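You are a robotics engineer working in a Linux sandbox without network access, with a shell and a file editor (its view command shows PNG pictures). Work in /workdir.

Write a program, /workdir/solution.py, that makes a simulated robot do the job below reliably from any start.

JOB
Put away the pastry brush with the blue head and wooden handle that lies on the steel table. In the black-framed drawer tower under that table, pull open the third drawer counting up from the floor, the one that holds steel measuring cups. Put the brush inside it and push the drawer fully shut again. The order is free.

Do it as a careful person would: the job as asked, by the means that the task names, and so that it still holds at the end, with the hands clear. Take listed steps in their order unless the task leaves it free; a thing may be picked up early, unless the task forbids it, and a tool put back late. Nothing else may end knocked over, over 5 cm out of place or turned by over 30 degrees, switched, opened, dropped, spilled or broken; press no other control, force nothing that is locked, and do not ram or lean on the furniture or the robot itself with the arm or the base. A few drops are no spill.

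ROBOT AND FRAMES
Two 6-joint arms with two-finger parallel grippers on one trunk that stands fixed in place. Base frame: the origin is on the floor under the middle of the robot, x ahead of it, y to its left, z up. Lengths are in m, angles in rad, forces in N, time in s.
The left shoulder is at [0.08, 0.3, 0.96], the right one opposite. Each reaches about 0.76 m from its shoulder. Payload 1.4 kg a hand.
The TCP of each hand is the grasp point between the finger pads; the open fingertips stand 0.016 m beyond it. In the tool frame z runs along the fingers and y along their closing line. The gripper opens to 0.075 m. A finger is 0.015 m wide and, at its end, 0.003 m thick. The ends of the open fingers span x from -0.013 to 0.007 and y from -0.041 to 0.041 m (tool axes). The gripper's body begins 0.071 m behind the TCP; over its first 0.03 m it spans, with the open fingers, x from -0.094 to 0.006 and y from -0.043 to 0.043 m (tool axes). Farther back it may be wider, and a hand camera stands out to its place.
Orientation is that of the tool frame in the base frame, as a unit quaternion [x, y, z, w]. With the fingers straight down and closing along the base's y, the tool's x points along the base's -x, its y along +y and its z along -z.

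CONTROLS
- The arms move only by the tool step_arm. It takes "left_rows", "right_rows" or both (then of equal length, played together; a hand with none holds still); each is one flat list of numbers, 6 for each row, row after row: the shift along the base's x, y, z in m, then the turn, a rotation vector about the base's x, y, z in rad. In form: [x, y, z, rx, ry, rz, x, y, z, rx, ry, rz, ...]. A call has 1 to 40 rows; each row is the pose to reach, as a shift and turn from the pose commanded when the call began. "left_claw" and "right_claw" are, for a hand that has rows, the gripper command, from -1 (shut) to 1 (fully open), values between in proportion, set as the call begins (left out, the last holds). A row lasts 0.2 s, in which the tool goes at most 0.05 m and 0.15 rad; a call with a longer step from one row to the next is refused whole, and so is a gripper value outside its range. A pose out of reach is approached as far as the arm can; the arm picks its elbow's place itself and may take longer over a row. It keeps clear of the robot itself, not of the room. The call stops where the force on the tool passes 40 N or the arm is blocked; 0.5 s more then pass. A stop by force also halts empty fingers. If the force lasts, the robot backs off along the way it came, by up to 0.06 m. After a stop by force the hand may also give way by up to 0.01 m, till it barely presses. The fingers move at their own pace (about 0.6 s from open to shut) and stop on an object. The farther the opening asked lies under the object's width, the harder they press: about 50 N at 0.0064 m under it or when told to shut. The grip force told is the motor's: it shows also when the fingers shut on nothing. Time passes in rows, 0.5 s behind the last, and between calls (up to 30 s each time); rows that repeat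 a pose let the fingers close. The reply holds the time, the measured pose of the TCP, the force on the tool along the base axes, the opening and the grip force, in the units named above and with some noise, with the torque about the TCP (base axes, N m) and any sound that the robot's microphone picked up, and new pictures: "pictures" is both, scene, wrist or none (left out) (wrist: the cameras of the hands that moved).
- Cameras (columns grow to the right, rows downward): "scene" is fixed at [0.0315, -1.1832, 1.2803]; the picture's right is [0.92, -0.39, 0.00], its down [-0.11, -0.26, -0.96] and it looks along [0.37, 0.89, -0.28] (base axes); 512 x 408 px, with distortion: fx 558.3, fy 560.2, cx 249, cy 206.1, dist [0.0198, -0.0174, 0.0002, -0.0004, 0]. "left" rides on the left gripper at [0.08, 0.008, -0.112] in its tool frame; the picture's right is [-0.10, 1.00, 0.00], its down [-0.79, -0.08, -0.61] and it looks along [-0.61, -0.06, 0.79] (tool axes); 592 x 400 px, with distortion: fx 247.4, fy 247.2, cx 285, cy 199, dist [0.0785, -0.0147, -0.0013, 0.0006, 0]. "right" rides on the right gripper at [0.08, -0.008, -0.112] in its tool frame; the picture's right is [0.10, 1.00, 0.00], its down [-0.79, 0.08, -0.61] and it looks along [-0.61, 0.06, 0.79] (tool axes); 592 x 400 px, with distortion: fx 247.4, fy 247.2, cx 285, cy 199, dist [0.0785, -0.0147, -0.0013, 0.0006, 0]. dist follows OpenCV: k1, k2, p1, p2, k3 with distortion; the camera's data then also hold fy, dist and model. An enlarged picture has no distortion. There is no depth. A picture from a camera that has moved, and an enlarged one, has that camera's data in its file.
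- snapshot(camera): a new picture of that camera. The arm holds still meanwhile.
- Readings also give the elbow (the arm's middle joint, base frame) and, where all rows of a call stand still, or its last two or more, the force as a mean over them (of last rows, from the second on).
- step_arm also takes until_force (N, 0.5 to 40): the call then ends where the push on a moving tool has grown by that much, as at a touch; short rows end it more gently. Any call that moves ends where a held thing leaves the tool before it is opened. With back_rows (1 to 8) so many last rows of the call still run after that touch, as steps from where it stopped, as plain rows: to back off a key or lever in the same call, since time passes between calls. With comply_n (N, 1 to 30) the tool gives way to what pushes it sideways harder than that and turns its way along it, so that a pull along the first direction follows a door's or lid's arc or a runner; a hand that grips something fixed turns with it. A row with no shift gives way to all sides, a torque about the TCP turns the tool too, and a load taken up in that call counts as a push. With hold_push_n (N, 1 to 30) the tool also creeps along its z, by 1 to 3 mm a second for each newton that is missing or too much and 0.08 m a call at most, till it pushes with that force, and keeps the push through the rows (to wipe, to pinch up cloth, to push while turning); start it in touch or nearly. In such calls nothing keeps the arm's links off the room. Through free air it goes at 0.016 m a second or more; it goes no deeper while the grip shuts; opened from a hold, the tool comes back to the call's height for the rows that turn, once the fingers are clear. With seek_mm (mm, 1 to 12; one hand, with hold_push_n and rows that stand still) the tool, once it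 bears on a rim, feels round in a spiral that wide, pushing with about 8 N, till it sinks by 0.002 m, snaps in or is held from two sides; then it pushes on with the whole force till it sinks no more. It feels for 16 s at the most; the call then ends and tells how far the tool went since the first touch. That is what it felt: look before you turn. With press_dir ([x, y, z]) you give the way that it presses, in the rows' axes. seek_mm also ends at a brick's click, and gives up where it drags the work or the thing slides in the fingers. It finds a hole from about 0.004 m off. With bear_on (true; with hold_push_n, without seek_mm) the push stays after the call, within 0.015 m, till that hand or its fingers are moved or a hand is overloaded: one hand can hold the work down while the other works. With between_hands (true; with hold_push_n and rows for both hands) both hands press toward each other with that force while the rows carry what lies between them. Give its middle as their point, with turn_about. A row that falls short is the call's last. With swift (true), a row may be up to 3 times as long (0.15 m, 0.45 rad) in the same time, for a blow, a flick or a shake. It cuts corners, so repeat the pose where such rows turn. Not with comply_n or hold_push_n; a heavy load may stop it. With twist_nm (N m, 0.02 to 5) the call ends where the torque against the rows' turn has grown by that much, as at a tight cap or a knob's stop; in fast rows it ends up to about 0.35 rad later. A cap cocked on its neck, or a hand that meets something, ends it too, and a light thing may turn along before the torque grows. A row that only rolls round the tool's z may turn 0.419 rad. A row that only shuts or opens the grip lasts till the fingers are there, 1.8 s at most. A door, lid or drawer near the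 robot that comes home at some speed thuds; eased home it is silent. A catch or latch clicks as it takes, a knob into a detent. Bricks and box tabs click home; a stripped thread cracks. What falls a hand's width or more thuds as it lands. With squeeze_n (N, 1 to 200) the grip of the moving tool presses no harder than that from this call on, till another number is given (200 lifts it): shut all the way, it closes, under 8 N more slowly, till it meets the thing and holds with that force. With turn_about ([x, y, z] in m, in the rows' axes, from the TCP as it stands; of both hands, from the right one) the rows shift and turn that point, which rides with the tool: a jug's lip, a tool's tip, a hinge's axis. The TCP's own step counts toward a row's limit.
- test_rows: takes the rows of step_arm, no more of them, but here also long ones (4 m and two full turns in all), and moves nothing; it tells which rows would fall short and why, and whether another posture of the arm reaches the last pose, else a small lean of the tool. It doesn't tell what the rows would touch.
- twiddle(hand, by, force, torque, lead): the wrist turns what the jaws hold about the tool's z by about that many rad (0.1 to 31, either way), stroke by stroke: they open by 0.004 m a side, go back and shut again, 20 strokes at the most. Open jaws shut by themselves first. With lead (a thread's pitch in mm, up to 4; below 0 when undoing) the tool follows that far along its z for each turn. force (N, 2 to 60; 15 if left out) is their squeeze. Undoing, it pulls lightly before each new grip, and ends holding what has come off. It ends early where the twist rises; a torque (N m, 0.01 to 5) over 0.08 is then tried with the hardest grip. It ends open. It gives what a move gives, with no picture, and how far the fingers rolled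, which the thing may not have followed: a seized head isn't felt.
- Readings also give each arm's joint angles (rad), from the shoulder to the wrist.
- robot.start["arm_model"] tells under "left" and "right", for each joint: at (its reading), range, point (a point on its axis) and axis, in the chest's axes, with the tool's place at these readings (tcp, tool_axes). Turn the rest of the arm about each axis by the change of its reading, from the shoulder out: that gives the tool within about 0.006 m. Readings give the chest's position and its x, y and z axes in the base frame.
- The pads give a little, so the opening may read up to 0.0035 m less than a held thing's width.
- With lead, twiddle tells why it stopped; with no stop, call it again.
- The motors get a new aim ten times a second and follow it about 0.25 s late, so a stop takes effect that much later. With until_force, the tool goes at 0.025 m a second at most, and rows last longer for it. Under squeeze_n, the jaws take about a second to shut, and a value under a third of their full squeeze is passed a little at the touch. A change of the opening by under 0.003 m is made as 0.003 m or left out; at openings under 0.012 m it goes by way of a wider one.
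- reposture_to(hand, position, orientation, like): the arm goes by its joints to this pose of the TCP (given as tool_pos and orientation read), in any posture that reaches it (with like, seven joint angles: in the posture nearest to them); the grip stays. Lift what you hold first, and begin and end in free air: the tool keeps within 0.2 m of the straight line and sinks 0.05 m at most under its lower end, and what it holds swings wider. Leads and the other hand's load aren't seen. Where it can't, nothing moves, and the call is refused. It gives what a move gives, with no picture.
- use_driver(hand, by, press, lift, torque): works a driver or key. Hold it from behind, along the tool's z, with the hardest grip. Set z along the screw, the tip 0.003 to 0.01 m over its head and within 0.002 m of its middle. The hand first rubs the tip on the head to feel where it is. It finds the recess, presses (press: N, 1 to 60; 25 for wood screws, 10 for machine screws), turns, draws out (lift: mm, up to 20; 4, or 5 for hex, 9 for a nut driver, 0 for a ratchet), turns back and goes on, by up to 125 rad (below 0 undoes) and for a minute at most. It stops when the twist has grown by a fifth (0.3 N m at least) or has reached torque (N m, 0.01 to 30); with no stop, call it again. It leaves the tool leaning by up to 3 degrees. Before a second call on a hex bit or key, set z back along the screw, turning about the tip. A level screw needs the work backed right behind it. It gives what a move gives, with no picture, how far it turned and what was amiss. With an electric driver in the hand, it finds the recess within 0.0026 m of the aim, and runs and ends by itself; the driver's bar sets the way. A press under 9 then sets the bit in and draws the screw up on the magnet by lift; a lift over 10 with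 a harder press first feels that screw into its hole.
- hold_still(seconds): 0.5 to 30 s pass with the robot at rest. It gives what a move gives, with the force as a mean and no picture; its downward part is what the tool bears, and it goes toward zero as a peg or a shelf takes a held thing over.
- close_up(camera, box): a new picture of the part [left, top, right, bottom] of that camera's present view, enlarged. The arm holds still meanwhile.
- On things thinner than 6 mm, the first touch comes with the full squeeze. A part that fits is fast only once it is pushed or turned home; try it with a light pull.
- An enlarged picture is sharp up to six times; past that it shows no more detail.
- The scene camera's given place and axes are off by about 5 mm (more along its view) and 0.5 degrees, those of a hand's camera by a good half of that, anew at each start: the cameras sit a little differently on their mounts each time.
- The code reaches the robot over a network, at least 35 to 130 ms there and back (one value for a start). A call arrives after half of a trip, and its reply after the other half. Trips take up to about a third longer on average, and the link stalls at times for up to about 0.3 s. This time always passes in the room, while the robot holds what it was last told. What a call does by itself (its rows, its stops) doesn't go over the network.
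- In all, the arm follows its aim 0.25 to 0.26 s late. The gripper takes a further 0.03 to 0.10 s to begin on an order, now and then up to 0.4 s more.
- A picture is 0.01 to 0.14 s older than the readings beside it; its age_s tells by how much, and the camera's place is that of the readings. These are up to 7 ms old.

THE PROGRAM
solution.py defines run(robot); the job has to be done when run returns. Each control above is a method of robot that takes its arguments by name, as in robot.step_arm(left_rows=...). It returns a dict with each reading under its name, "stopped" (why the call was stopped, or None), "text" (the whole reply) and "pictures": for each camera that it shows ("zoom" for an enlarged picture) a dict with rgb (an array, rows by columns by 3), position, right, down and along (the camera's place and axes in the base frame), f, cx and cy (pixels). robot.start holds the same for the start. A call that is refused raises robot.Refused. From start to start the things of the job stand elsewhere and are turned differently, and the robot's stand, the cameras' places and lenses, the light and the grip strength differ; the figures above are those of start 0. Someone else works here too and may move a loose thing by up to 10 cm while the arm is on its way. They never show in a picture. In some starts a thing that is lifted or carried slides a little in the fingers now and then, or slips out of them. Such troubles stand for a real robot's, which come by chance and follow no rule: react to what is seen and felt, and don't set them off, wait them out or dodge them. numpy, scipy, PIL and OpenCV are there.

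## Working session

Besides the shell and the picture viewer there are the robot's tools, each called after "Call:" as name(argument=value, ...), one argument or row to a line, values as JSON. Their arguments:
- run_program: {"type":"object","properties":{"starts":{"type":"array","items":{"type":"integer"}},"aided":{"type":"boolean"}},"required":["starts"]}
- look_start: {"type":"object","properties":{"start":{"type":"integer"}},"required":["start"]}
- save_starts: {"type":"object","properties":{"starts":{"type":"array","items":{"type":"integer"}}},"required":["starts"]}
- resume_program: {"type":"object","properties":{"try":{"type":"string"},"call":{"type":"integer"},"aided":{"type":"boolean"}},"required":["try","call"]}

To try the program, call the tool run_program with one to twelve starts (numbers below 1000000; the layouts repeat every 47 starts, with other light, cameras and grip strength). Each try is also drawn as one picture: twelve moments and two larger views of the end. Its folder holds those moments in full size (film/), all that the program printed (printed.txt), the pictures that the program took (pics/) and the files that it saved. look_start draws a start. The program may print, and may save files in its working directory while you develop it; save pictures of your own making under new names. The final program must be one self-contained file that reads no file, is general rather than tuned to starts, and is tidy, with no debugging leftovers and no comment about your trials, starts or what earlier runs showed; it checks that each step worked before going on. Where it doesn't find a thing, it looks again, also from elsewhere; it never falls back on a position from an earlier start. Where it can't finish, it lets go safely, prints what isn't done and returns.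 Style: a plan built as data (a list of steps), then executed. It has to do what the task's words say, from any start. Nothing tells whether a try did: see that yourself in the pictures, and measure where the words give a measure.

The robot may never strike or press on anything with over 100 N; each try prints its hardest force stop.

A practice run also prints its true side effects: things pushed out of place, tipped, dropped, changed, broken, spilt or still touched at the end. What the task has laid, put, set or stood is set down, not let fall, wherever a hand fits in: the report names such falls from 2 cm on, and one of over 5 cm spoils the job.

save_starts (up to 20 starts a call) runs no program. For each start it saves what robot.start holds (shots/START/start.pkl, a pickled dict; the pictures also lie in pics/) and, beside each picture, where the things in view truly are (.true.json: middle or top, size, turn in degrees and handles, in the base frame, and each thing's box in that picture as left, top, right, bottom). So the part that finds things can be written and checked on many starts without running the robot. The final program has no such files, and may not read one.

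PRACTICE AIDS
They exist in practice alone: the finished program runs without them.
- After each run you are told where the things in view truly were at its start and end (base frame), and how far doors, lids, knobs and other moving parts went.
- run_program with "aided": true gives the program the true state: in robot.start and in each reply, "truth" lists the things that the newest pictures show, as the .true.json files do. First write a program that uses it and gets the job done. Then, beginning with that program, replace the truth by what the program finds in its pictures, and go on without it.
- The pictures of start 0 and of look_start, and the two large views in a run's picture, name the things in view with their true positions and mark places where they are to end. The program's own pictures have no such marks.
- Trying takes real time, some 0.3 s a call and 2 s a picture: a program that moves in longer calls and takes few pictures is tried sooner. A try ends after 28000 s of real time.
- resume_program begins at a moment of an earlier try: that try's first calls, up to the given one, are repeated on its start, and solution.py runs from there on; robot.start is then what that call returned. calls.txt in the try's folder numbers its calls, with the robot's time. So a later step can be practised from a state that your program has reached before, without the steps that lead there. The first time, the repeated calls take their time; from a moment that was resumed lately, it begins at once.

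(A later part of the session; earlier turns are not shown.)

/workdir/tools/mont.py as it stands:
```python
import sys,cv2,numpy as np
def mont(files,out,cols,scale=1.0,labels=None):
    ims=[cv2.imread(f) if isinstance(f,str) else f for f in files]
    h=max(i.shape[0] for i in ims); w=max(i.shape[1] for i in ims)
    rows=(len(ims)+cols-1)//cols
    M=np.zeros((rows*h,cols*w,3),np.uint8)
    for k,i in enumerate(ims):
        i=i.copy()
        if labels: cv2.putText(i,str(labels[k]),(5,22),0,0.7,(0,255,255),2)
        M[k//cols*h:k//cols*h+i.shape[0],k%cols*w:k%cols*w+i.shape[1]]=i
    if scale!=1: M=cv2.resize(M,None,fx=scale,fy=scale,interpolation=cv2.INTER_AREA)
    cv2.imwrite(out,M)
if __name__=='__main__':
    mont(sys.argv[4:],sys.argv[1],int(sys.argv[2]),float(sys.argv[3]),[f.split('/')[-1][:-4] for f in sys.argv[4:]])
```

View /workdir/view/m2.png

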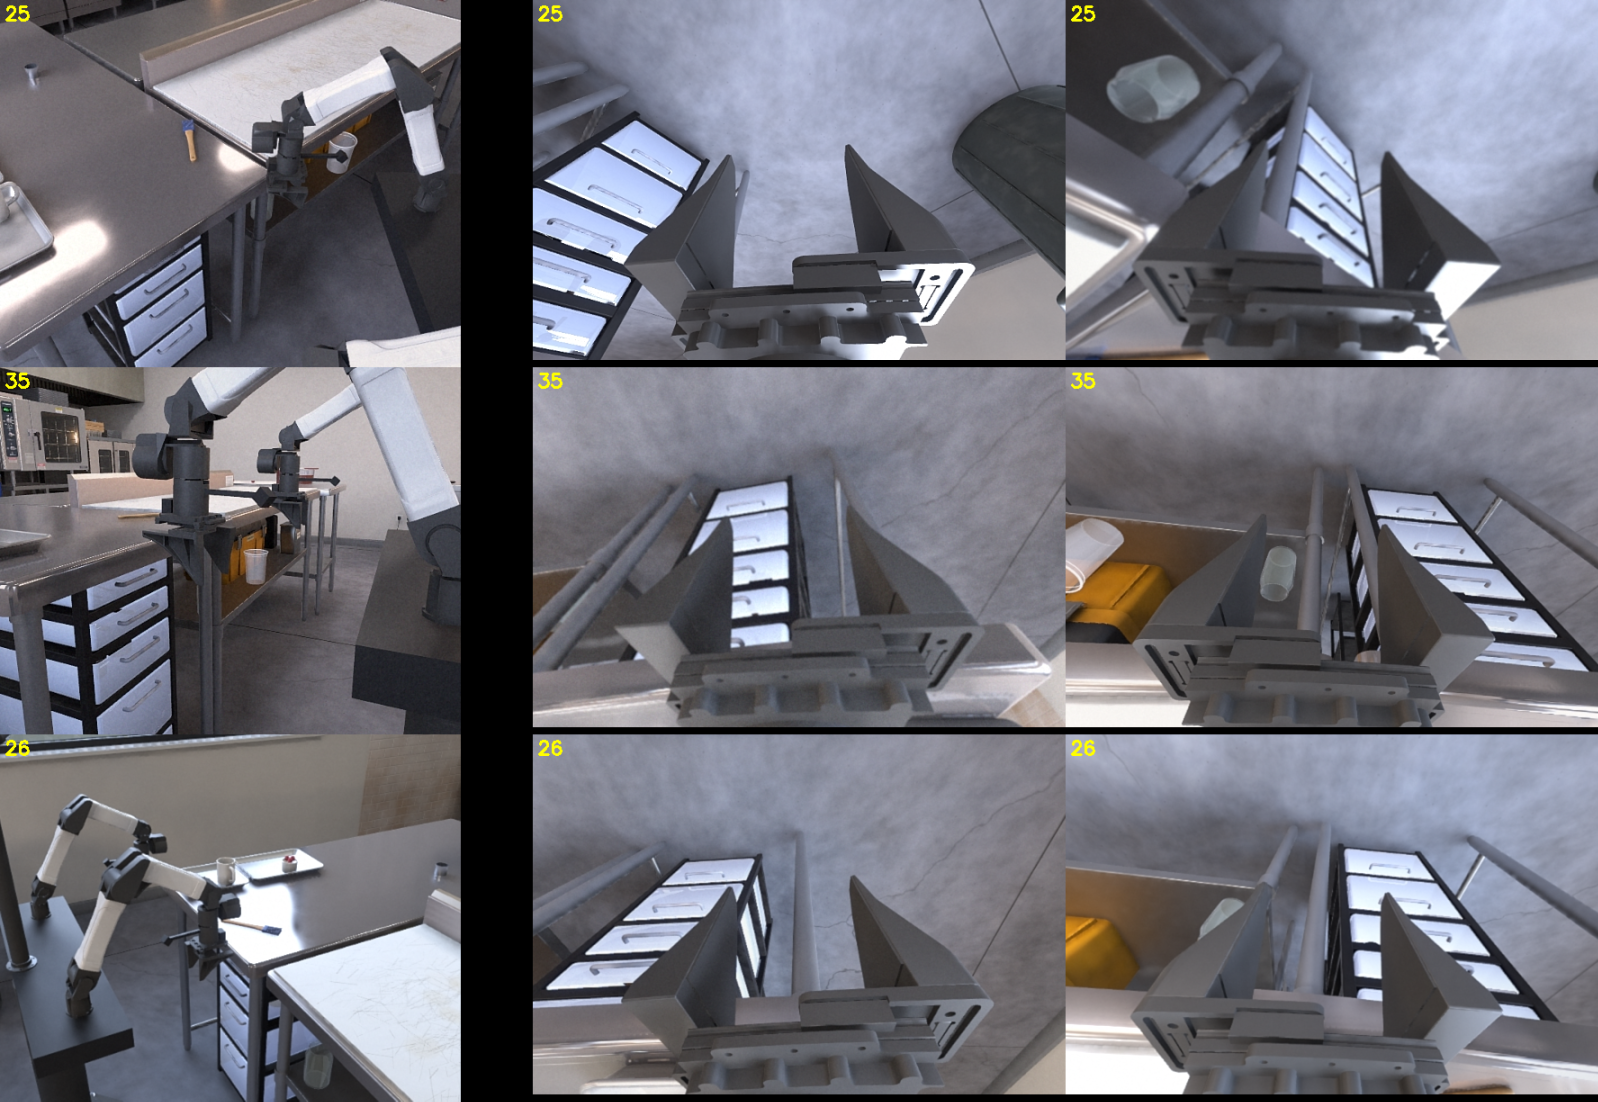

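```bash
cd /workdir; cat > tools/kin.py <<'E'
import numpy as np, pickle
from scipy.spatial.transform import Rotation as Rot
def rv(v): return Rot.from_rotvec(v).as_matrix()
class Kin:
    def __init__(s,start,hand):
        m=start['arm_model'][hand]; k=[0,1,3,4,5,6]
        c=np.array(start['chest position'])
        s.q0=np.array(m['at'])[k]; s.rng=np.array(m['range'])[k]
        s.pt=np.array(m['point'])[k]+c; a=np.array(m['axis'])[k]; s.ax=a/np.linalg.norm(a,axis=1)[:,None]
        s.p0=np.array(m['tcp'])+c; U,_,V=np.linalg.svd(np.array(m['tool_axes']).T); s.R0=U@V
    def fk(s,q):
        R=np.eye(3); t=np.zeros(3); P=[];A=[]
        for i in range(6):
            P.append(R@s.pt[i]+t); A.append(R@s.ax[i])
            Ri=rv(s.ax[i]*(q[i]-s.q0[i])); t=t+R@(s.pt[i]-Ri@s.pt[i]); R=R@Ri
        return R@s.p0+t,R@s.R0,np.array(P),np.array(A)
    def ik(s,p,R,q=None,n=60):
        q=s.q0.copy() if q is None else np.array(q,float)
        for _ in range(n):
            pp,RR,P,A=s.fk(q)
            e=np.r_[p-pp,0.2*Rot.from_matrix(R@RR.T).as_rotvec()]
            if np.linalg.norm(e)<1e-4: break
            J=np.vstack([np.cross(A,pp-P).T,0.2*A.T])
            d=J.T@np.linalg.solve(J@J.T+1e-4*np.eye(6),e)
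            d*=min(1,0.4/np.abs(d).max())
            q=np.clip(q+d,s.rng[:,0],s.rng[:,1])
        return q,np.linalg.norm(e)
E
python3 - <<'E'
import sys; sys.path.insert(0,'tools')
from kin import *
np.set_printoptions(precision=3,suppress=True,linewidth=160)
d=pickle.load(open('shots/0/start.pkl','rb'))
K={h:Kin(d,h) for h in ('left','right')}
def tool(yaw,pitch,roll):
    # z: forward, pitched down; roll 0: camera below/behind
    z=np.array([np.cos(pitch)*np.cos(yaw),np.cos(pitch)*np.sin(yaw),-np.sin(pitch)])
    y=np.array([-np.sin(yaw),np.cos(yaw),0]); x=np.cross(y,z)
    return np.c_[x,y,z]@rv([0,0,roll])
for H in ([0.599,0.086,0.59],[0.649,0.036,0.59],[0.699,0.086,0.59],[0.649,-0.064,0.59],[0.599,-0.014,0.59]):
  for h in K:
    print(H,h)
    for roll in (-90,90):
      for yaw in (0,15,30):
        yy=np.radians(yaw)*(-1 if h=='left' else 1)
        out=[]
        for pitch in (0,10,20,30,40,50,60,70):
            R=tool(yy,np.radians(pitch),np.radians(roll))
            q,e=K[h].ik(np.array(H),R,[0,1.5,1.5,0,1.57,0])
            out.append('%.2f'%q[2] if e<1e-3 else ' -- ')
        print('  roll',roll,'yaw',yaw,out)
E
```

```text
[0.599, 0.086, 0.59] left
  roll -90 yaw 0 [' -- ', '1.21', '1.37', '1.44', '1.43', '1.35', '1.18', '0.89']
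  roll -90 yaw 15 [' -- ', '1.19', '1.35', '1.42', '1.41', '1.32', '1.13', '0.80']
  roll -90 yaw 30 [' -- ', '1.09', '1.26', '1.33', '1.31', '1.21', '1.00', '0.58']
  roll 90 yaw 0 [' -- ', '0.91', '1.10', '1.17', '1.15', '1.03', '0.79', ' -- ']
  roll 90 yaw 15 [' -- ', '1.11', '1.27', '1.34', '1.33', '1.23', '1.02', '0.62']
  roll 90 yaw 30 [' -- ', '1.20', '1.36', '1.43', '1.42', '1.32', '1.14', '0.82']
[0.599, 0.086, 0.59] right
  roll -90 yaw 0 [' -- ', ' -- ', ' -- ', ' -- ', ' -- ', ' -- ', ' -- ', ' -- ']
  roll -90 yaw 15 [' -- ', ' -- ', ' -- ', ' -- ', ' -- ', ' -- ', ' -- ', ' -- ']
  roll -90 yaw 30 [' -- ', ' -- ', ' -- ', '0.59', '0.42', ' -- ', ' -- ', ' -- ']
  roll 90 yaw 0 [' -- ', ' -- ', '0.53', '0.65', '0.56', ' -- ', ' -- ', ' -- ']
  roll 90 yaw 15 [' -- ', ' -- ', '0.71', '0.80', '0.73', '0.33', ' -- ', ' -- ']
  roll 90 yaw 30 [' -- ', ' -- ', '0.67', '0.76', '0.67', ' -- ', ' -- ', ' -- ']
[0.649, 0.036, 0.59] left
  roll -90 yaw 0 [' -- ', ' -- ', '0.89', '0.97', '0.93', '0.74', ' -- ', ' -- ']
  roll -90 yaw 15 [' -- ', ' -- ', '0.90', '0.97', '0.92', '0.71', ' -- ', ' -- ']
  roll -90 yaw 30 [' -- ', ' -- ', '0.75', '0.83', '0.76', '0.43', ' -- ', ' -- ']
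  roll 90 yaw 0 [' -- ', ' -- ', ' -- ', ' -- ', ' -- ', ' -- ', ' -- ', ' -- ']
  roll 90 yaw 15 [' -- ', ' -- ', '0.69', '0.78', '0.70', ' -- ', ' -- ', ' -- ']
  roll 90 yaw 30 [' -- ', ' -- ', '0.88', '0.95', '0.90', '0.68', ' -- ', ' -- ']
[0.649, 0.036, 0.59] right
  roll -90 yaw 0 [' -- ', ' -- ', ' -- ', ' -- ', ' -- ', ' -- ', ' -- ', ' -- ']
  roll -90 yaw 15 [' -- ', ' -- ', ' -- ', ' -- ', ' -- ', ' -- ', ' -- ', ' -- ']
  roll -90 yaw 30 [' -- ', ' -- ', ' -- ', '0.31', ' -- ', ' -- ', ' -- ', ' -- ']
  roll 90 yaw 0 [' -- ', ' -- ', ' -- ', '0.45', ' -- ', ' -- ', ' -- ', ' -- ']
  roll 90 yaw 15 [' -- ', ' -- ', ' -- ', '0.57', '0.39', ' -- ', ' -- ', ' -- ']
  roll 90 yaw 30 [' -- ', ' -- ', ' -- ', ' -- ', ' -- ', ' -- ', ' -- ', ' -- ']
[0.699, 0.086, 0.59] left
  roll -90 yaw 0 [' -- ', ' -- ', '0.53', '0.65', '0.53', ' -- ', ' -- ', ' -- ']
  roll -90 yaw 15 [' -- ', ' -- ', ' -- ', '0.55', '0.33', ' -- ', ' -- ', ' -- ']
  roll -90 yaw 30 [' -- ', ' -- ', ' -- ', ' -- ', ' -- ', ' -- ', ' -- ', ' -- ']
  roll 90 yaw 0 [' -- ', ' -- ', ' -- ', ' -- ', ' -- ', ' -- ', ' -- ', ' -- ']
  roll 90 yaw 15 [' -- ', ' -- ', ' -- ', '0.30', ' -- ', ' -- ', ' -- ', ' -- ']
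  roll 90 yaw 30 [' -- ', ' -- ', '0.52', '0.64', '0.50', ' -- ', ' -- ', ' -- ']
[0.699, 0.086, 0.59] right
  roll -90 yaw 0 [' -- ', ' -- ', ' -- ', ' -- ', ' -- ', ' -- ', ' -- ', ' -- ']
  roll -90 yaw 15 [' -- ', ' -- ', ' -- ', ' -- ', ' -- ', ' -- ', ' -- ', ' -- ']
  roll -90 yaw 30 [' -- ', ' -- ', ' -- ', ' -- ', ' -- ', ' -- ', ' -- ', ' -- ']
  roll 90 yaw 0 [' -- ', ' -- ', ' -- ', ' -- ', ' -- ', ' -- ', ' -- ', ' -- ']
  roll 90 yaw 15 [' -- ', ' -- ', ' -- ', ' -- ', ' -- ', ' -- ', ' -- ', ' -- ']
  roll 90 yaw 30 [' -- ', ' -- ', ' -- ', ' -- ', ' -- ', ' -- ', ' -- ', ' -- ']
[0.649, -0.064, 0.59] left
  roll -90 yaw 0 [' -- ', ' -- ', ' -- ', ' -- ', ' -- ', ' -- ', ' -- ', ' -- ']
  roll -90 yaw 15 [' -- ', ' -- ', ' -- ', ' -- ', ' -- ', ' -- ', ' -- ', ' -- ']
  roll -90 yaw 30 [' -- ', ' -- ', ' -- ', ' -- ', ' -- ', ' -- ', ' -- ', ' -- ']
  roll 90 yaw 0 [' -- ', ' -- ', ' -- ', ' -- ', ' -- ', ' -- ', ' -- ', ' -- ']
  roll 90 yaw 15 [' -- ', ' -- ', ' -- ', ' -- ', ' -- ', ' -- ', ' -- ', ' -- ']
  roll 90 yaw 30 [' -- ', ' -- ', ' -- ', ' -- ', ' -- ', ' -- ', ' -- ', ' -- ']
[0.649, -0.064, 0.59] right
  roll -90 yaw 0 [' -- ', ' -- ', '0.46', '0.61', '0.48', ' -- ', ' -- ', ' -- ']
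  roll -90 yaw 15 [' -- ', ' -- ', '0.86', '0.93', '0.88', '0.66', ' -- ', ' -- ']
  roll -90 yaw 30 [' -- ', '0.78', '0.99', '1.06', '1.02', '0.85', '0.31', ' -- ']
  roll 90 yaw 0 [' -- ', '0.79', '1.00', '1.07', '1.04', '0.89', '0.50', ' -- ']
  roll 90 yaw 15 [' -- ', '0.78', '0.98', '1.05', '1.01', '0.84', '0.24', ' -- ']
  roll 90 yaw 30 [' -- ', ' -- ', '0.84', '0.92', '0.86', '0.63', ' -- ', ' -- ']
[0.599, -0.014, 0.59] left
  roll -90 yaw 0 [' -- ', '0.84', '1.05', '1.12', '1.09', '0.97', '0.69', ' -- ']
  roll -90 yaw 15 [' -- ', '0.90', '1.09', '1.16', '1.13', '1.00', '0.70', ' -- ']
  roll -90 yaw 30 [' -- ', '0.83', '1.03', '1.10', '1.06', '0.91', '0.51', ' -- ']
  roll 90 yaw 0 [' -- ', ' -- ', ' -- ', '0.38', ' -- ', ' -- ', ' -- ', ' -- ']
  roll 90 yaw 15 [' -- ', ' -- ', '0.83', '0.91', '0.85', '0.63', ' -- ', ' -- ']
  roll 90 yaw 30 [' -- ', '0.83', '1.03', '1.09', '1.06', '0.90', '0.49', ' -- ']
[0.599, -0.014, 0.59] right
  roll -90 yaw 0 [' -- ', ' -- ', '0.67', '0.77', '0.70', '0.36', ' -- ', ' -- ']
  roll -90 yaw 15 [' -- ', '0.78', '1.00', '1.07', '1.03', '0.88', '0.47', ' -- ']
  roll -90 yaw 30 [' -- ', '0.97', '1.14', '1.21', '1.18', '1.06', '0.79', ' -- ']
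  roll 90 yaw 0 [' -- ', '0.98', '1.16', '1.23', '1.21', '1.10', '0.89', '0.24']
  roll 90 yaw 15 [' -- ', '1.01', '1.19', '1.25', '1.23', '1.11', '0.87', ' -- ']
  roll 90 yaw 30 [' -- ', '0.93', '1.12', '1.18', '1.15', '1.02', '0.73', ' -- ']
```

```bash
cd /workdir; cat > tools/xlib.py <<'E'
import numpy as np, pickle, cv2
from scipy.spatial.transform import Rotation as Rot
np.set_printoptions(precision=4,suppress=True,linewidth=170)
def rv(v): return Rot.from_rotvec(v).as_matrix()
def lg(R): return Rot.from_matrix(R).as_rotvec()
def tool(yaw,pitch,roll):
    yaw,pitch,roll=np.radians([yaw,pitch,roll])
    z=np.array([np.cos(pitch)*np.cos(yaw),np.cos(pitch)*np.sin(yaw),-np.sin(pitch)])
    y=np.array([-np.sin(yaw),np.cos(yaw),0]); x=np.cross(y,z)
    return np.c_[x,y,z]@rv([0,0,roll])
class X:
    def __init__(s,robot):
        s.r=robot; s.last=dict(robot.start); s.log=[('start',{},robot.start)]
    def call(s,name,**k):
        o=getattr(s.r,name)(**k); s.log.append((name,k,o)); s.last.update({a:b for a,b in o.items()}); return o
    def pose(s,h):
        return np.array(s.last[h+'_tool_pos']),Rot.from_quat(s.last[h+'_orientation']).as_matrix()
    def rows(s,h,p,R,v=0.03,w=0.12):
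        p0,R0=s.pose(h); d=np.array(p)-p0; a=lg(R@R0.T)
        n=int(min(40,max(1,np.ceil(np.linalg.norm(d)/v),np.ceil(np.linalg.norm(a)/w))))
        return [float(x) for k in range(1,n+1) for x in np.r_[d,a]*k/n]
    def move(s,h,p,R,v=0.03,w=0.12,claw=None,**k):
        if claw is not None: k[h+'_claw']=claw
        o=s.call('step_arm',**{h+'_rows':s.rows(h,p,R,v,w)},**k)
        s.rep(h,o,p,R); return o
    def rep(s,h,o,p=None,R=None):
        p1,R1=s.pose(h)
        print(len(s.log)-1,h,'t%.1f'%o['t'],'pos',p1,'err',None if p is None else (p1-p)*1000,None if p is None else np.round(np.degrees(lg(R1@R.T)),1),'F',o[h+'_ft_force'],'w',o[h+'_gripper_width'],o[h+'_grip_force'],'q',o[h+'_joint angles'],o['stopped'])
    def test(s,h,p,R):
        o=s.r.test_rows(**{h+'_rows':s.rows(h,p,R)}); print('TEST',h,p,o['text']); return o
    def claw(s,h,c,n=3,**k):
        o=s.call('step_arm',**{h+'_rows':[0.0]*6*n,h+'_claw':c},**k); s.rep(h,o); return o
    def save(s): pickle.dump(s.log,open('log.pkl','wb'))
E
cat > exp1.py <<'E'
def run(robot):
    x=X(robot)
    try:
        print(robot.start['truth'])
        x.move('left',[0.38,0.12,0.80],tool(0,70,0),pictures='wrist')
        x.move('left',[0.40,0.086,0.70],tool(0,50,-90),pictures='both')
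        x.move('left',[0.45,0.086,0.66],tool(0,35,-90),pictures='wrist')
        x.move('left',[0.52,0.086,0.63],tool(0,30,-90),pictures='both')
        o=x.call('close_up',camera='left',box=[150,50,450,300])
        print(o['text'],o.keys())
        x.move('right',[0.40,-0.3,1.05],tool(0,90,0),pictures='wrist')
        x.move('right',[0.50,-0.15,1.10],tool(20,60,0),pictures='wrist')
        x.move('right',[0.60,-0.12,1.05],tool(20,70,0),pictures='both')
        o=x.call('snapshot',camera='right')
        print(o['text'],o.keys())
        x.test('left',[0.599,0.086,0.59],tool(0,30,-90))
        for p in (30,40,50,60,70):
            x.test('left',[0.33,0.086,0.59],tool(0,p,-90))
    finally: x.save()
E
cat tools/xlib.py exp1.py > solution.py
```

```text
(no output)
```

Call:
run_program(
  starts=[0],
  aided=true,
)

```text
start 0: the program ran to its end; ended at 14 s after 15 calls; force stops 0; side effects: none; picture: runs/003_start0/film.png
truly, at the start (base frame, m): third tower drawer middle [0.8, 0.086, 0.541], slid to 0.0 (shut 0.0, open 0.27); pastry brush middle [0.577, -0.137, 0.906], turned 14.0 degrees; small tray middle [0.681, 0.435, 0.912], turned -93.0 degrees; mug middle [0.741, 0.376, 0.948], turned -90.0 degrees; glass jar middle [0.65, -0.38, 0.58], turned -90.0 degrees
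truly, at the end (base frame, m): third tower drawer middle [0.8, 0.086, 0.541], slid to 0.0 (shut 0.0, open 0.27); pastry brush middle [0.577, -0.137, 0.906], turned 14.0 degrees; measuring cup middle [0.77, 0.146, 0.544], turned 8.0 degrees; measuring cup middle [0.79, 0.016, 0.544], turned 10.0 degrees; fourth tower drawer middle [0.8, 0.086, 0.66], slid to 0.0 (shut 0.0, open 0.27); top tower drawer middle [0.8, 0.086, 0.755], slid to 0.0 (shut 0.0, open 0.27); second tower drawer middle [0.801, 0.086, 0.357], slid to 0.0 (shut 0.0, open 0.27)
truly, parts that move: third tower drawer slides from 0 (shut) to 270 (open) mm: 0 at the start, 0 to 0 on the way, 0 at the end; top tower drawer slides from 0 (shut) to 270 (open) mm: 0 at the start, 0 to 0 on the way, 0 at the end; fourth tower drawer slides from 0 (shut) to 270 (open) mm: 0 at the start, 0 to 0 on the way, 0 at the end; second tower drawer slides from 0 (shut) to 270 (open) mm: 0 at the start, 0 to 0 on the way, 0 at the end
4485 0.0811 0.6609] err [-1.5 -4.9  0.9] [-0.9 -0.1  0.3] F [-1.8, -0.8, 3.8] w 0.0749 0.0 q [0.604, 1.204, 0.0, 2.244, -1.178, 2.051, 1.962] None
4 left t8.0 pos [0.5219 0.0869 0.6339] err [1.9 0.9 3.9] [ 0.  -0.9  0.5] F [-2.4, 0.2, 3.9] w 0.0749 0.0 q [0.494, 1.395, 0.0, 1.92, -1.178, 2.005, 1.833] None
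1.63 times; it has an f, cx and cy of its own dict_keys(['stopped', 'text', '1.63 times; it has an f, cx and cy of its own', 'truth', 'pictures'])
6 right t9.8 pos [ 0.4027 -0.3025  1.0107] err [  2.7  -2.5 -39.3] [-0.3 -1.8  0.1] F [-1.6, -0.3, -1.3] w 0.0749 0.1 q [-0.003, 0.442, 0.0, 1.157, 1.513, 1.578, -0.005] None
7 right t12.0 pos [ 0.5    -0.1589  1.095 ] err [ 0.  -8.9 -5. ] [ 0.7 -0.2 -2.3] F [-10.1, -4.0, -8.4] w 0.0749 0.1 q [0.305, 0.646, 0.0, 0.51, 1.457, 1.559, 0.002] None
8 right t12.9 pos [ 0.5037 -0.1579  1.0932] err [-96.3 -37.9  43.2] [ 4.1 -9.8 -2.2] F [-5.5, -2.2, -6.6] w 0.0749 0.1 q [0.305, 0.66, 0.0, 0.496, 1.454, 1.559, 0.002] None
taken dict_keys(['stopped', 'text', 'taken', 'truth', 'pictures'])
TEST left [0.599, 0.086, 0.59] every row is in reach
TEST left [0.33, 0.086, 0.59] left hand would fall short: row 6, 7 (row 6: joint 4, 6 at its end (1 is at the shoulder); short by 0.01 m and 0.0 rad; no clear posture reaches the last pose from here; it does with the tool turned by [-0.192, 0.367, -0.314] rad about the base axes)
TEST left [0.33, 0.086, 0.59] left hand would fall short: row 6, 7 (row 6: joint 6 at its end (1 is at the shoulder); short by 0.026 m and 0.017 rad; no clear posture reaches the last pose from here; it does with the tool turned by [-0.244, 0.367, -0.279] rad about the base axes)
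TEST left [0.33, 0.086, 0.59] left hand would fall short: row 5, 6, 7 (row 5: joint 6 at its end (1 is at the shoulder); short by 0.01 m and 0.017 rad; no clear posture reaches the last pose from here; it does with the tool turned by [-0.209, 0.0, -0.175] rad about the base axes)
TEST left [0.33, 0.086, 0.59] left hand would fall short: row 5, 6, 7 (row 5: joint 6 at its end (1 is at the shoulder); short by 0.02 m and 0.052 rad; no clear posture reaches the last pose from here; it does with the tool turned by [-0.227, 0.0, -0.122] rad about the base axes)
TEST left [0.33, 0.086, 0.59] left hand would fall short: row 5, 6, 7 (row 5: joint 6 at its end (1 is at the shoulder); short by 0.027 m and 0.087 rad; no clear posture reaches the last pose from here; it does with the tool turned by [-0.244, 0.0, -0.087] rad about the base axes)
```

```bash
cd /workdir; ls -R runs/003_start0 | head -60; cat runs/003_start0/printed.txt | cut -c1-400 | head -8; cat runs/003_start0/calls.txt | cut -c1-200
```

```text
runs/003_start0:
calls.txt
film
film.png
log.pkl
pics
printed.txt
solution.py

runs/003_start0/film:
00_0s.png
01_0s.png
02_5s.png
03_5s.png
04_5s.png
05_8s.png
06_8s.png
07_13s.png
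08_13s.png
09_13s.png
10_14s.png
11_14s.png

runs/003_start0/pics:
000_left.json
000_left.png
000_right.json
000_right.png
000_scene.json
000_scene.png
001_left.json
001_left.png
002_left.json
002_left.png
002_scene.json
002_scene.png
003_left.json
003_left.png
004_left.json
004_left.png
004_scene.json
004_scene.png
005_zoom.json
005_zoom.png
006_right.json
006_right.png
007_right.json
007_right.png
008_right.json
008_right.png
008_scene.json
008_scene.png
009_right.json
009_right.png
[{'name': 'third tower drawer', 'centre': [0.8, 0.086, 0.541], 'handles': [[0.599, 0.086, 0.59]], 'moves': 'slides', 'axis': [-1.0, 0.0, 0.0], 'now': 0.0, 'shut_open': [0.0, 0.27]}, {'name': 'pastry brush', 'centre': [0.577, -0.137, 0.906], 'size': [0.206, 0.036, 0.011], 'yaw': 14.0, 'tilt': 0, 'foot_top_z': [0.9, 0.911], 'handles': [[0.54, -0.147, 0.905]]}, {'name': 'small tray', 'centre': [0.681
1 left t2.0 pos [0.3817 0.1184 0.8039] err [ 1.7 -1.6  3.9] [-0.8 -0.  -0. ] F [-1.6, 1.5, 2.7] w 0.0749 0.1 q [0.531, 0.436, 0.0, 2.028, 0.363, 1.735, 0.506] None
2 left t5.5 pos [0.3992 0.09   0.6973] err [-0.8  4.  -2.7] [ 0.4  1.2 -1.1] F [-0.7, 1.6, 4.9] w 0.0749 0.1 q [0.611, 0.827, 0.0, 2.426, -0.7, 1.934, 2.049] None
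3 left t6.8 pos [0.4485 0.0811 0.6609] err [-1.5 -4.9  0.9] [-0.9 -0.1  0.3] F [-1.8, -0.8, 3.8] w 0.0749 0.0 q [0.604, 1.204, 0.0, 2.244, -1.178, 2.051, 1.962] None
4 left t8.0 pos [0.5219 0.0869 0.6339] err [1.9 0.9 3.9] [ 0.  -0.9  0.5] F [-2.4, 0.2, 3.9] w 0.0749 0.0 q [0.494, 1.395, 0.0, 1.92, -1.178, 2.005, 1.833] None
1.63 times; it has an f, cx and cy of its own dict_keys(['stopped', 'text', '1.63 times; it has an f, cx and cy of its own', 'truth', 'pictures'])
6 right t9.8 pos [ 0.4027 -0.3025  1.0107] err [  2.7  -2.5 -39.3] [-0.3 -1.8  0.1] F [-1.6, -0.3, -1.3] w 0.0749 0.1 q [-0.003, 0.442, 0.0, 1.157, 1.513, 1.578, -0.005] None
7 right t12.0 pos [ 0.5    -0.1589  1.095 ] err [ 0.  -8.9 -5. ] [ 0.7 -0.2 -2.3] F [-10.1, -4.0, -8.4] w 0.0749 0.1 q [0.305, 0.646, 0.0, 0.51, 1.457, 1.559, 0.002] None
1 2.0 s step_arm
2 5.5 s step_arm
3 6.8 s step_arm
4 8.0 s step_arm
5 8.1 s close_up
6 9.8 s step_arm
7 12.0 s step_arm
8 12.9 s step_arm
9 13.1 s snapshot
10 13.2 s test_rows
11 13.4 s test_rows
12 13.5 s test_rows
13 13.6 s test_rows
14 13.8 s test_rows
15 13.9 s test_rows
```

View /workdir/runs/003_start0/film.png

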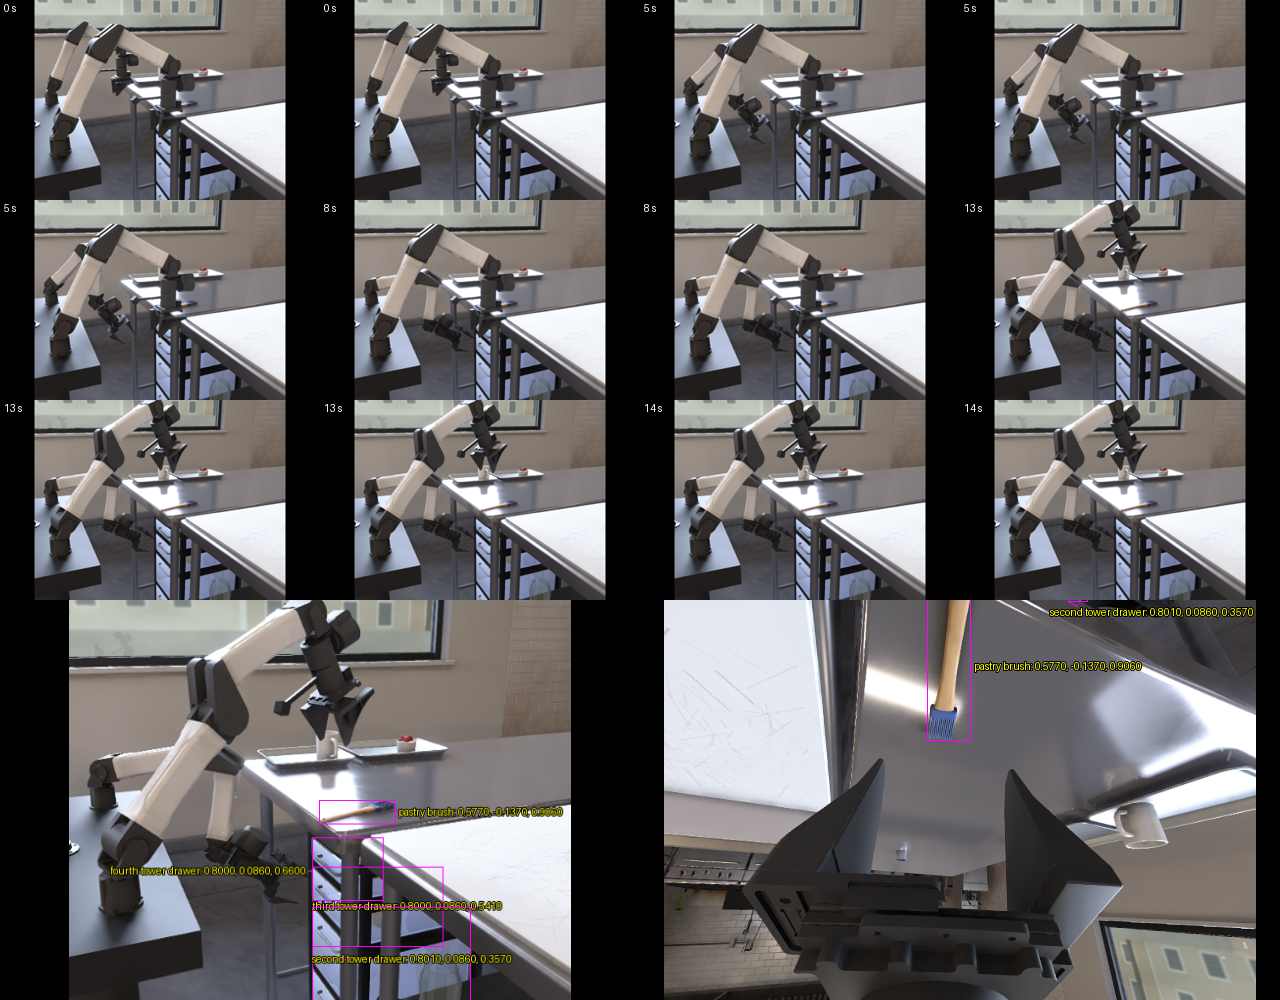

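```bash
cd /workdir/runs/003_start0/pics; python3 ../../../tools/mont.py ../../../view/a.png 3 1 001_left.png 002_left.png 003_left.png 004_left.png 006_right.png 007_right.png; cat 005_zoom.json; cd ..; python3 - <<'E'
import pickle
L=pickle.load(open('log.pkl','rb'))
for i in (4,5,6,8):
    print(L[i][2]['text']); print(L[i][2].keys())
for t in L[4][2]['truth']: print(t)
print(L[5][2]['pictures']['zoom']['rgb'].shape)
E
```

```text
{"position": [0.4223, 0.0058, 0.6804], "right": [-0.4846, 0.0935, -0.8697], "down": [-0.5041, 0.7828, 0.365], "along": [0.7149, 0.6153, -0.3323], "f": 403.0, "cx": 273.5, "cy": 236.1, "age_s": 0.057}t: 8.0
left_tool_pos: [0.5219, 0.0869, 0.6339]
left_orientation: [0.612, -0.607, 0.357, -0.36]
left_ft_force: [-2.4, 0.2, 3.9]
left_moment: [0.03, 0.01, 0.06]
left_gripper_width: 0.0749
left_grip_force: 0.0
left_joint angles: [0.494, 1.395, 0.0, 1.92, -1.178, 2.005, 1.833]
left_elbow: [0.306, 0.1671, 1.006]
right_tool_pos: [0.399, -0.3032, 0.8845]
right_orientation: [0.0, 1.0, -0.004, 0.004]
right_ft_force: [0.8, 0.8, 0.0]
right_moment: [-0.03, 0.02, -0.01]
right_gripper_width: 0.0749
right_grip_force: 0.0
right_joint angles: [-0.005, 0.468, 0.0, 1.627, 1.04, 1.58, -0.005]
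right_elbow: [0.1991, -0.301, 1.1959]
left joints allow a turn about the tool's z of: [4.014, -0.175]
chest position: [0.0, 0.0001, 0.96]
chest axes: [[1.0, 0.0, 0.0], [0.0, 1.0, 0.0], [0.0, 0.0, 1.0]]
dict_keys(['stopped', 'text', 't', 'left_tool_pos', 'left_orientation', 'left_ft_force', 'left_moment', 'left_gripper_width', 'left_grip_force', 'left_joint angles', 'left_elbow', 'right_tool_pos', 'right_orientation', 'right_ft_force', 'right_moment', 'right_gripper_width', 'right_grip_force', 'right_joint angles', 'right_elbow', "left joints allow a turn about the tool's z of", 'chest position', 'chest axes', 'truth', 'pictures'])
1.63 times; it has an f, cx and cy of its own
dict_keys(['stopped', 'text', '1.63 times; it has an f, cx and cy of its own', 'truth', 'pictures'])
t: 9.8
left_tool_pos: [0.5224, 0.0869, 0.6336]
left_orientation: [0.613, -0.606, 0.357, -0.36]
left_ft_force: [-1.4, 0.0, 3.0]
left_moment: [0.01, 0.0, 0.04]
left_gripper_width: 0.0749
left_grip_force: 0.1
left_joint angles: [0.494, 1.396, 0.0, 1.916, -1.178, 2.005, 1.833]
left_elbow: [0.3071, 0.167, 1.006]
right_tool_pos: [0.4027, -0.3025, 1.0107]
right_orientation: [-0.001, 1.0, -0.003, 0.016]
right_ft_force: [-1.6, -0.3, -1.3]
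right_moment: [-0.02, -0.16, -0.04]
right_gripper_width: 0.0749
right_grip_force: 0.1
right_joint angles: [-0.003, 0.442, 0.0, 1.157, 1.513, 1.578, -0.005]
right_elbow: [0.1931, -0.3001, 1.199]
right hand out of reach, approached as far as the arm can: row 5 (row 5: joint 4 at its end (1 is at the shoulder); short by 0.014 m and 0.0 rad)
right joints allow a turn about the tool's z of: [2.094, -2.094]
chest position: [0.0, 0.0001, 0.96]
chest axes: [[1.0, 0.0, 0.0], [0.0, 1.0, 0.0], [0.0, 0.0, 1.0]]
dict_keys(['stopped', 'text', 't', 'left_tool_pos', 'left_orientation', 'left_ft_force', 'left_moment', 'left_gripper_width', 'left_grip_force', 'left_joint angles', 'left_elbow', 'right_tool_pos', 'right_orientation', 'right_ft_force', 'right_moment', 'right_gripper_width', 'right_grip_force', 'right_joint angles', 'right_elbow', 'right hand out of reach, approached as far as the arm can', "right joints allow a turn about the tool's z of", 'chest position', 'chest axes', 'truth', 'pictures'])
t: 12.9
left_tool_pos: [0.5224, 0.0869, 0.6335]
left_orientation: [0.613, -0.606, 0.357, -0.36]
left_ft_force: [-1.6, 0.3, 2.7]
left_moment: [-0.03, -0.04, 0.03]
left_gripper_width: 0.0749
left_grip_force: 0.2
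left_joint angles: [0.494, 1.398, 0.0, 1.916, -1.178, 2.005, 1.833]
left_elbow: [0.3071, 0.167, 1.006]
right_tool_pos: [0.5037, -0.1579, 1.0932]
right_orientation: [-0.148, 0.953, 0.047, 0.26]
right_ft_force: [-5.5, -2.2, -6.6]
right_moment: [0.15, -0.5, -0.07]
right_gripper_width: 0.0749
right_grip_force: 0.1
right_joint angles: [0.305, 0.66, 0.0, 0.496, 1.454, 1.559, 0.002]
right_elbow: [0.2331, -0.245, 1.169]
right hand out of reach, approached as far as the arm can: row 1 (row 1: joint 4 at its end (1 is at the shoulder); short by 0.026 m and 0.052 rad)
right joints allow a turn about the tool's z of: [2.094, -2.094]
chest position: [0.0, 0.0001, 0.96]
chest axes: [[1.0, 0.0, 0.0], [0.0, 1.0, 0.0], [0.0, 0.0, 1.0]]
dict_keys(['stopped', 'text', 't', 'left_tool_pos', 'left_orientation', 'left_ft_force', 'left_moment', 'left_gripper_width', 'left_grip_force', 'left_joint angles', 'left_elbow', 'right_tool_pos', 'right_orientation', 'right_ft_force', 'right_moment', 'right_gripper_width', 'right_grip_force', 'right_joint angles', 'right_elbow', 'right hand out of reach, approached as far as the arm can', "right joints allow a turn about the tool's z of", 'chest position', 'chest axes', 'truth', 'pictures'])
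{'name': 'third tower drawer', 'centre': [0.8, 0.086, 0.541], 'handles': [[0.599, 0.086, 0.59]], 'moves': 'slides', 'axis': [-1.0, 0.0, 0.0], 'now': 0.0, 'shut_open': [0.0, 0.27]}
{'name': 'pastry brush', 'centre': [0.577, -0.137, 0.906], 'size': [0.206, 0.036, 0.011], 'yaw': 14.0, 'tilt': 0, 'foot_top_z': [0.9, 0.911], 'handles': [[0.54, -0.147, 0.905]]}
{'name': 'measuring cup', 'centre': [0.77, 0.146, 0.544], 'size': [0.165, 0.078, 0.052], 'yaw': 8.0, 'tilt': 0, 'foot_top_z': [0.518, 0.571], 'handles': [[0.818, 0.153, 0.568]]}
{'name': 'measuring cup', 'centre': [0.79, 0.016, 0.544], 'size': [0.165, 0.078, 0.052], 'yaw': 10.0, 'tilt': 0, 'foot_top_z': [0.518, 0.571], 'handles': [[0.838, 0.024, 0.568]]}
{'name': 'pastry brush', 'centre': [0.77, 0.146, 0.656], 'size': [0.206, 0.036, 0.011], 'yaw': 4.0, 'tilt': 0, 'foot_top_z': [0.65, 0.662], 'handles': [[0.731, 0.143, 0.655]]}
{'name': 'pastry brush', 'centre': [0.78, 0.036, 0.656], 'size': [0.206, 0.036, 0.011], 'yaw': 6.0, 'tilt': 0, 'foot_top_z': [0.65, 0.662], 'handles': [[0.742, 0.032, 0.655]]}
{'name': 'fourth tower drawer', 'centre': [0.8, 0.086, 0.66], 'handles': [[0.599, 0.086, 0.685]], 'moves': 'slides', 'axis': [-1.0, 0.0, 0.0], 'now': 0.0, 'shut_open': [0.0, 0.27]}
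{'name': 'top tower drawer', 'centre': [0.8, 0.086, 0.755], 'handles': [[0.599, 0.086, 0.78]], 'moves': 'slides', 'axis': [-1.0, 0.0, 0.0], 'now': 0.0, 'shut_open': [0.0, 0.27]}
{'name': 'second tower drawer', 'centre': [0.801, 0.086, 0.357], 'handles': [[0.599, 0.086, 0.458]], 'moves': 'slides', 'axis': [-1.0, 0.0, 0.0], 'now': 0.0, 'shut_open': [0.0, 0.27]}
{'name': 'glass jar', 'centre': [0.65, -0.38, 0.58], 'size': [0.084, 0.082, 0.13], 'yaw': -90.0, 'tilt': 0, 'foot_top_z': [0.515, 0.645]}
(399, 592, 3)
```

View /workdir/view/a.png

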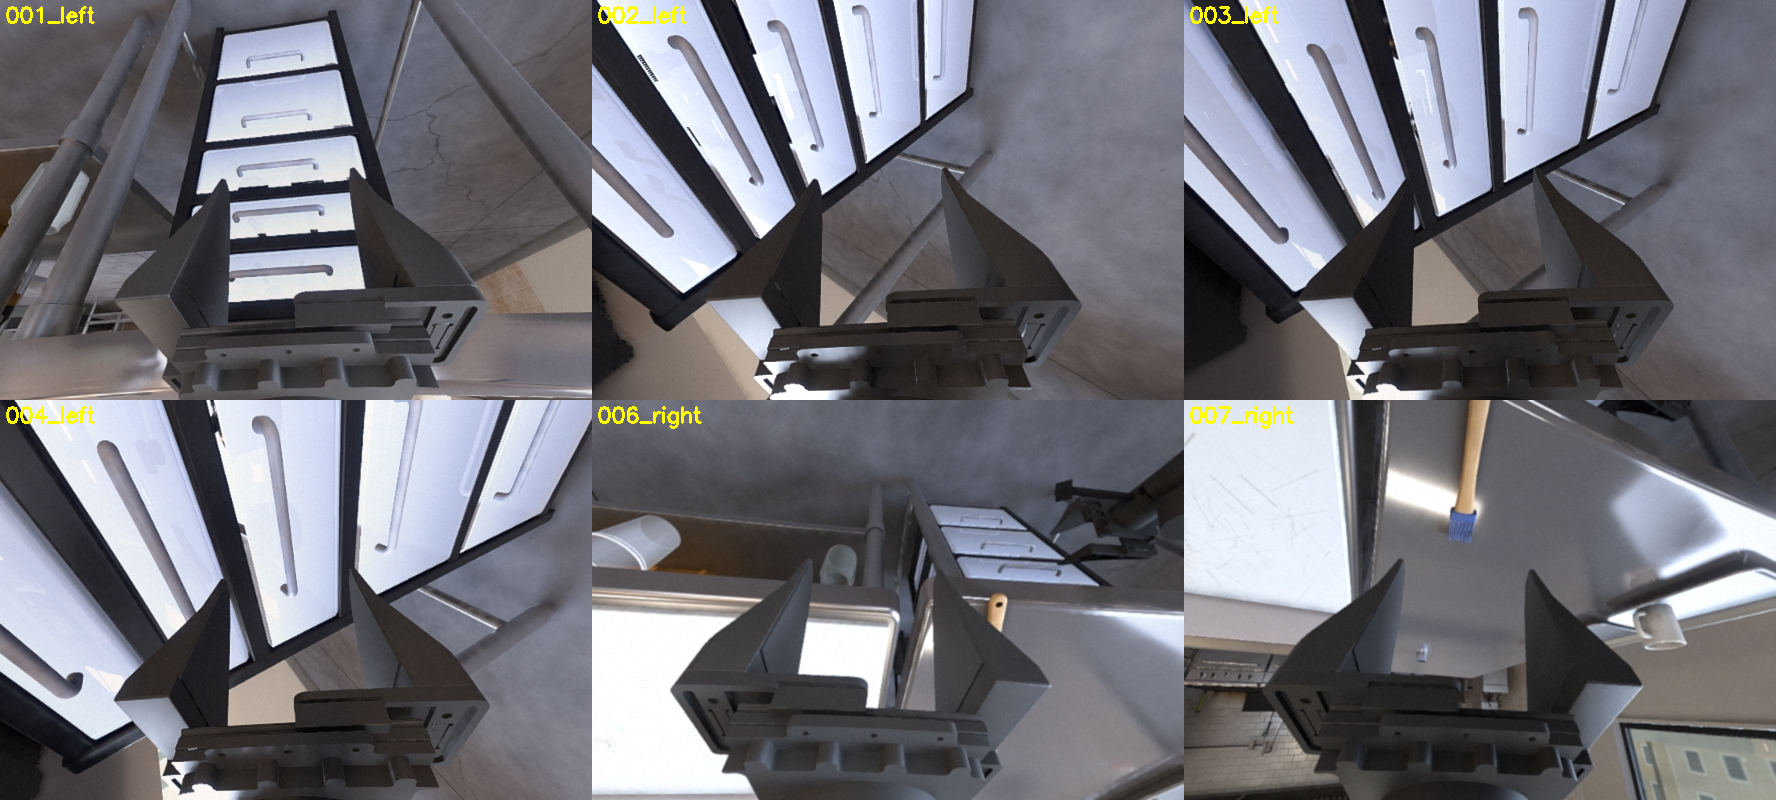

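View /workdir/runs/003_start0/pics/005_zoom.png

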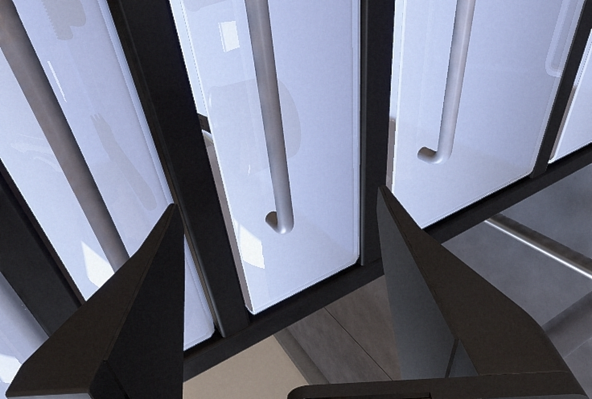

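```bash
cd /workdir; cat > exp2.py <<'E'
def run(robot):
    x=X(robot)
    try:
        x.move('left',[0.38,0.086,0.72],tool(0,55,0),pictures='wrist')
        for b in ([150,0,450,200],[150,100,450,300]):
            x.call('close_up',camera='left',box=b)
        x.move('left',[0.45,0.086,0.66],tool(0,35,-90),pictures='wrist')
        x.move('left',[0.55,0.086,0.615],tool(0,30,-90),claw=0.2,pictures='wrist')
        x.call('close_up',camera='left',box=[200,100,380,220])
        x.move('left',[0.585,0.086,0.597],tool(0,30,-90),v=0.01,pictures='wrist')
        x.call('close_up',camera='left',box=[200,100,380,220])
    finally: x.save()
E
cat tools/xlib.py exp2.py > solution.py
```

```text
(no output)
```

Call:
run_program(
  starts=[0],
  aided=true,
)

```text
start 0: the program ran to its end; ended at 10 s after 8 calls; force stops 0; side effects: none; picture: runs/004_start0/film.png
truly, at the start (base frame, m): third tower drawer middle [0.8, 0.086, 0.541], slid to 0.0 (shut 0.0, open 0.27); pastry brush middle [0.577, -0.137, 0.906], turned 14.0 degrees; small tray middle [0.681, 0.435, 0.912], turned -93.0 degrees; mug middle [0.741, 0.376, 0.948], turned -90.0 degrees; glass jar middle [0.65, -0.38, 0.58], turned -90.0 degrees
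truly, at the end (base frame, m): third tower drawer middle [0.8, 0.086, 0.541], slid to 0.0 (shut 0.0, open 0.27); pastry brush middle [0.577, -0.137, 0.906], turned 14.0 degrees; measuring cup middle [0.77, 0.146, 0.544], turned 8.0 degrees; pastry brush middle [0.77, 0.146, 0.656], turned 4.0 degrees; pastry brush middle [0.78, 0.036, 0.656], turned 6.0 degrees; fourth tower drawer middle [0.8, 0.086, 0.66], slid to 0.0 (shut 0.0, open 0.27); top tower drawer middle [0.8, 0.086, 0.755], slid to 0.0 (shut 0.0, open 0.27); second tower drawer middle [0.801, 0.086, 0.357], slid to 0.0 (shut 0.0, open 0.27); glass jar middle [0.65, -0.38, 0.58], turned -90.0 degrees
truly, parts that move: third tower drawer slides from 0 (shut) to 270 (open) mm: 0 at the start, 0 to 0 on the way, 0 at the end; top tower drawer slides from 0 (shut) to 270 (open) mm: 0 at the start, 0 to 0 on the way, 0 at the end; fourth tower drawer slides from 0 (shut) to 270 (open) mm: 0 at the start, 0 to 0 on the way, 0 at the end; second tower drawer slides from 0 (shut) to 270 (open) mm: 0 at the start, 0 to 0 on the way, 0 at the end
1 left t2.6 pos [0.379  0.0859 0.7213] err [-1.  -0.1  1.3] [-0.3  0.3 -0.2] F [-2.8, 2.8, 4.1] w 0.0749 0.1 q [0.686, 0.653, 0.0, 2.231, -0.237, 1.936, 0.592] None
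4 left t6.4 pos [0.4522 0.0871 0.6604] err [2.2 1.1 0.4] [0.2 0.4 0.2] F [0.5, -1.6, 3.7] w 0.0749 0.1 q [0.585, 1.196, 0.0, 2.243, -1.162, 2.042, 1.936] None
5 left t7.8 pos [0.5512 0.0834 0.6198] err [ 1.2 -2.6  4.8] [-0.4 -0.7 -0.1] F [-3.7, 0.3, 5.4] w 0.045 0.0 q [0.461, 1.461, 0.0, 1.756, -1.086, 1.967, 1.815] None
7 left t9.6 pos [0.5847 0.085  0.5978] err [-0.3 -1.   0.8] [ 0.  -0.3  0.3] F [-3.0, 0.7, 4.3] w 0.045 0.0 q [0.424, 1.564, 0.0, 1.534, -0.969, 1.941, 1.792] None
```

```bash
cd /workdir/runs/004_start0/pics; ls; python3 ../../../tools/mont.py ../../../view/a.png 3 1 001_left.png 002_zoom.png 003_zoom.png 005_left.png 007_left.png 008_zoom.png
```

```text
000_left.json
000_left.png
000_right.json
000_right.png
000_scene.json
000_scene.png
001_left.json
001_left.png
002_zoom.json
002_zoom.png
003_zoom.json
003_zoom.png
004_left.json
004_left.png
006_left.json
006_left.png
007_zoom.json
007_zoom.png
008_left.json
008_left.png
009_zoom.json
009_zoom.png[ WARN:0@0.042] global loadsave.cpp:275 findDecoder imread_('005_left.png'): can't open/read file: check file path/integrity
[ WARN:0@0.042] global loadsave.cpp:275 findDecoder imread_('007_left.png'): can't open/read file: check file path/integrity
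[ WARN:0@0.042] global loadsave.cpp:275 findDecoder imread_('008_zoom.png'): can't open/read file: check file path/integrity
Traceback (most recent call last):
  File "/workdir/runs/004_start0/pics/../../../tools/mont.py", line 14, in <module>
    mont(sys.argv[4:],sys.argv[1],int(sys.argv[2]),float(sys.argv[3]),[f.split('/')[-1][:-4] for f in sys.argv[4:]])
    ~~~~^^^^^^^^^^^^^^^^^^^^^^^^^^^^^^^^^^^^^^^^^^^^^^^^^^^^^^^^^^^^^^^^^^^^^^^^^^^^^^^^^^^^^^^^^^^^^^^^^^^^^^^^^^^^
  File "/workdir/runs/004_start0/pics/../../../tools/mont.py", line 4, in mont
    h=max(i.shape[0] for i in ims); w=max(i.shape[1] for i in ims)
  File "/workdir/runs/004_start0/pics/../../../tools/mont.py", line 4, in <genexpr>
    h=max(i.shape[0] for i in ims); w=max(i.shape[1] for i in ims)
          ^^^^^^^
AttributeError: 'NoneType' object has no attribute 'shape'
```

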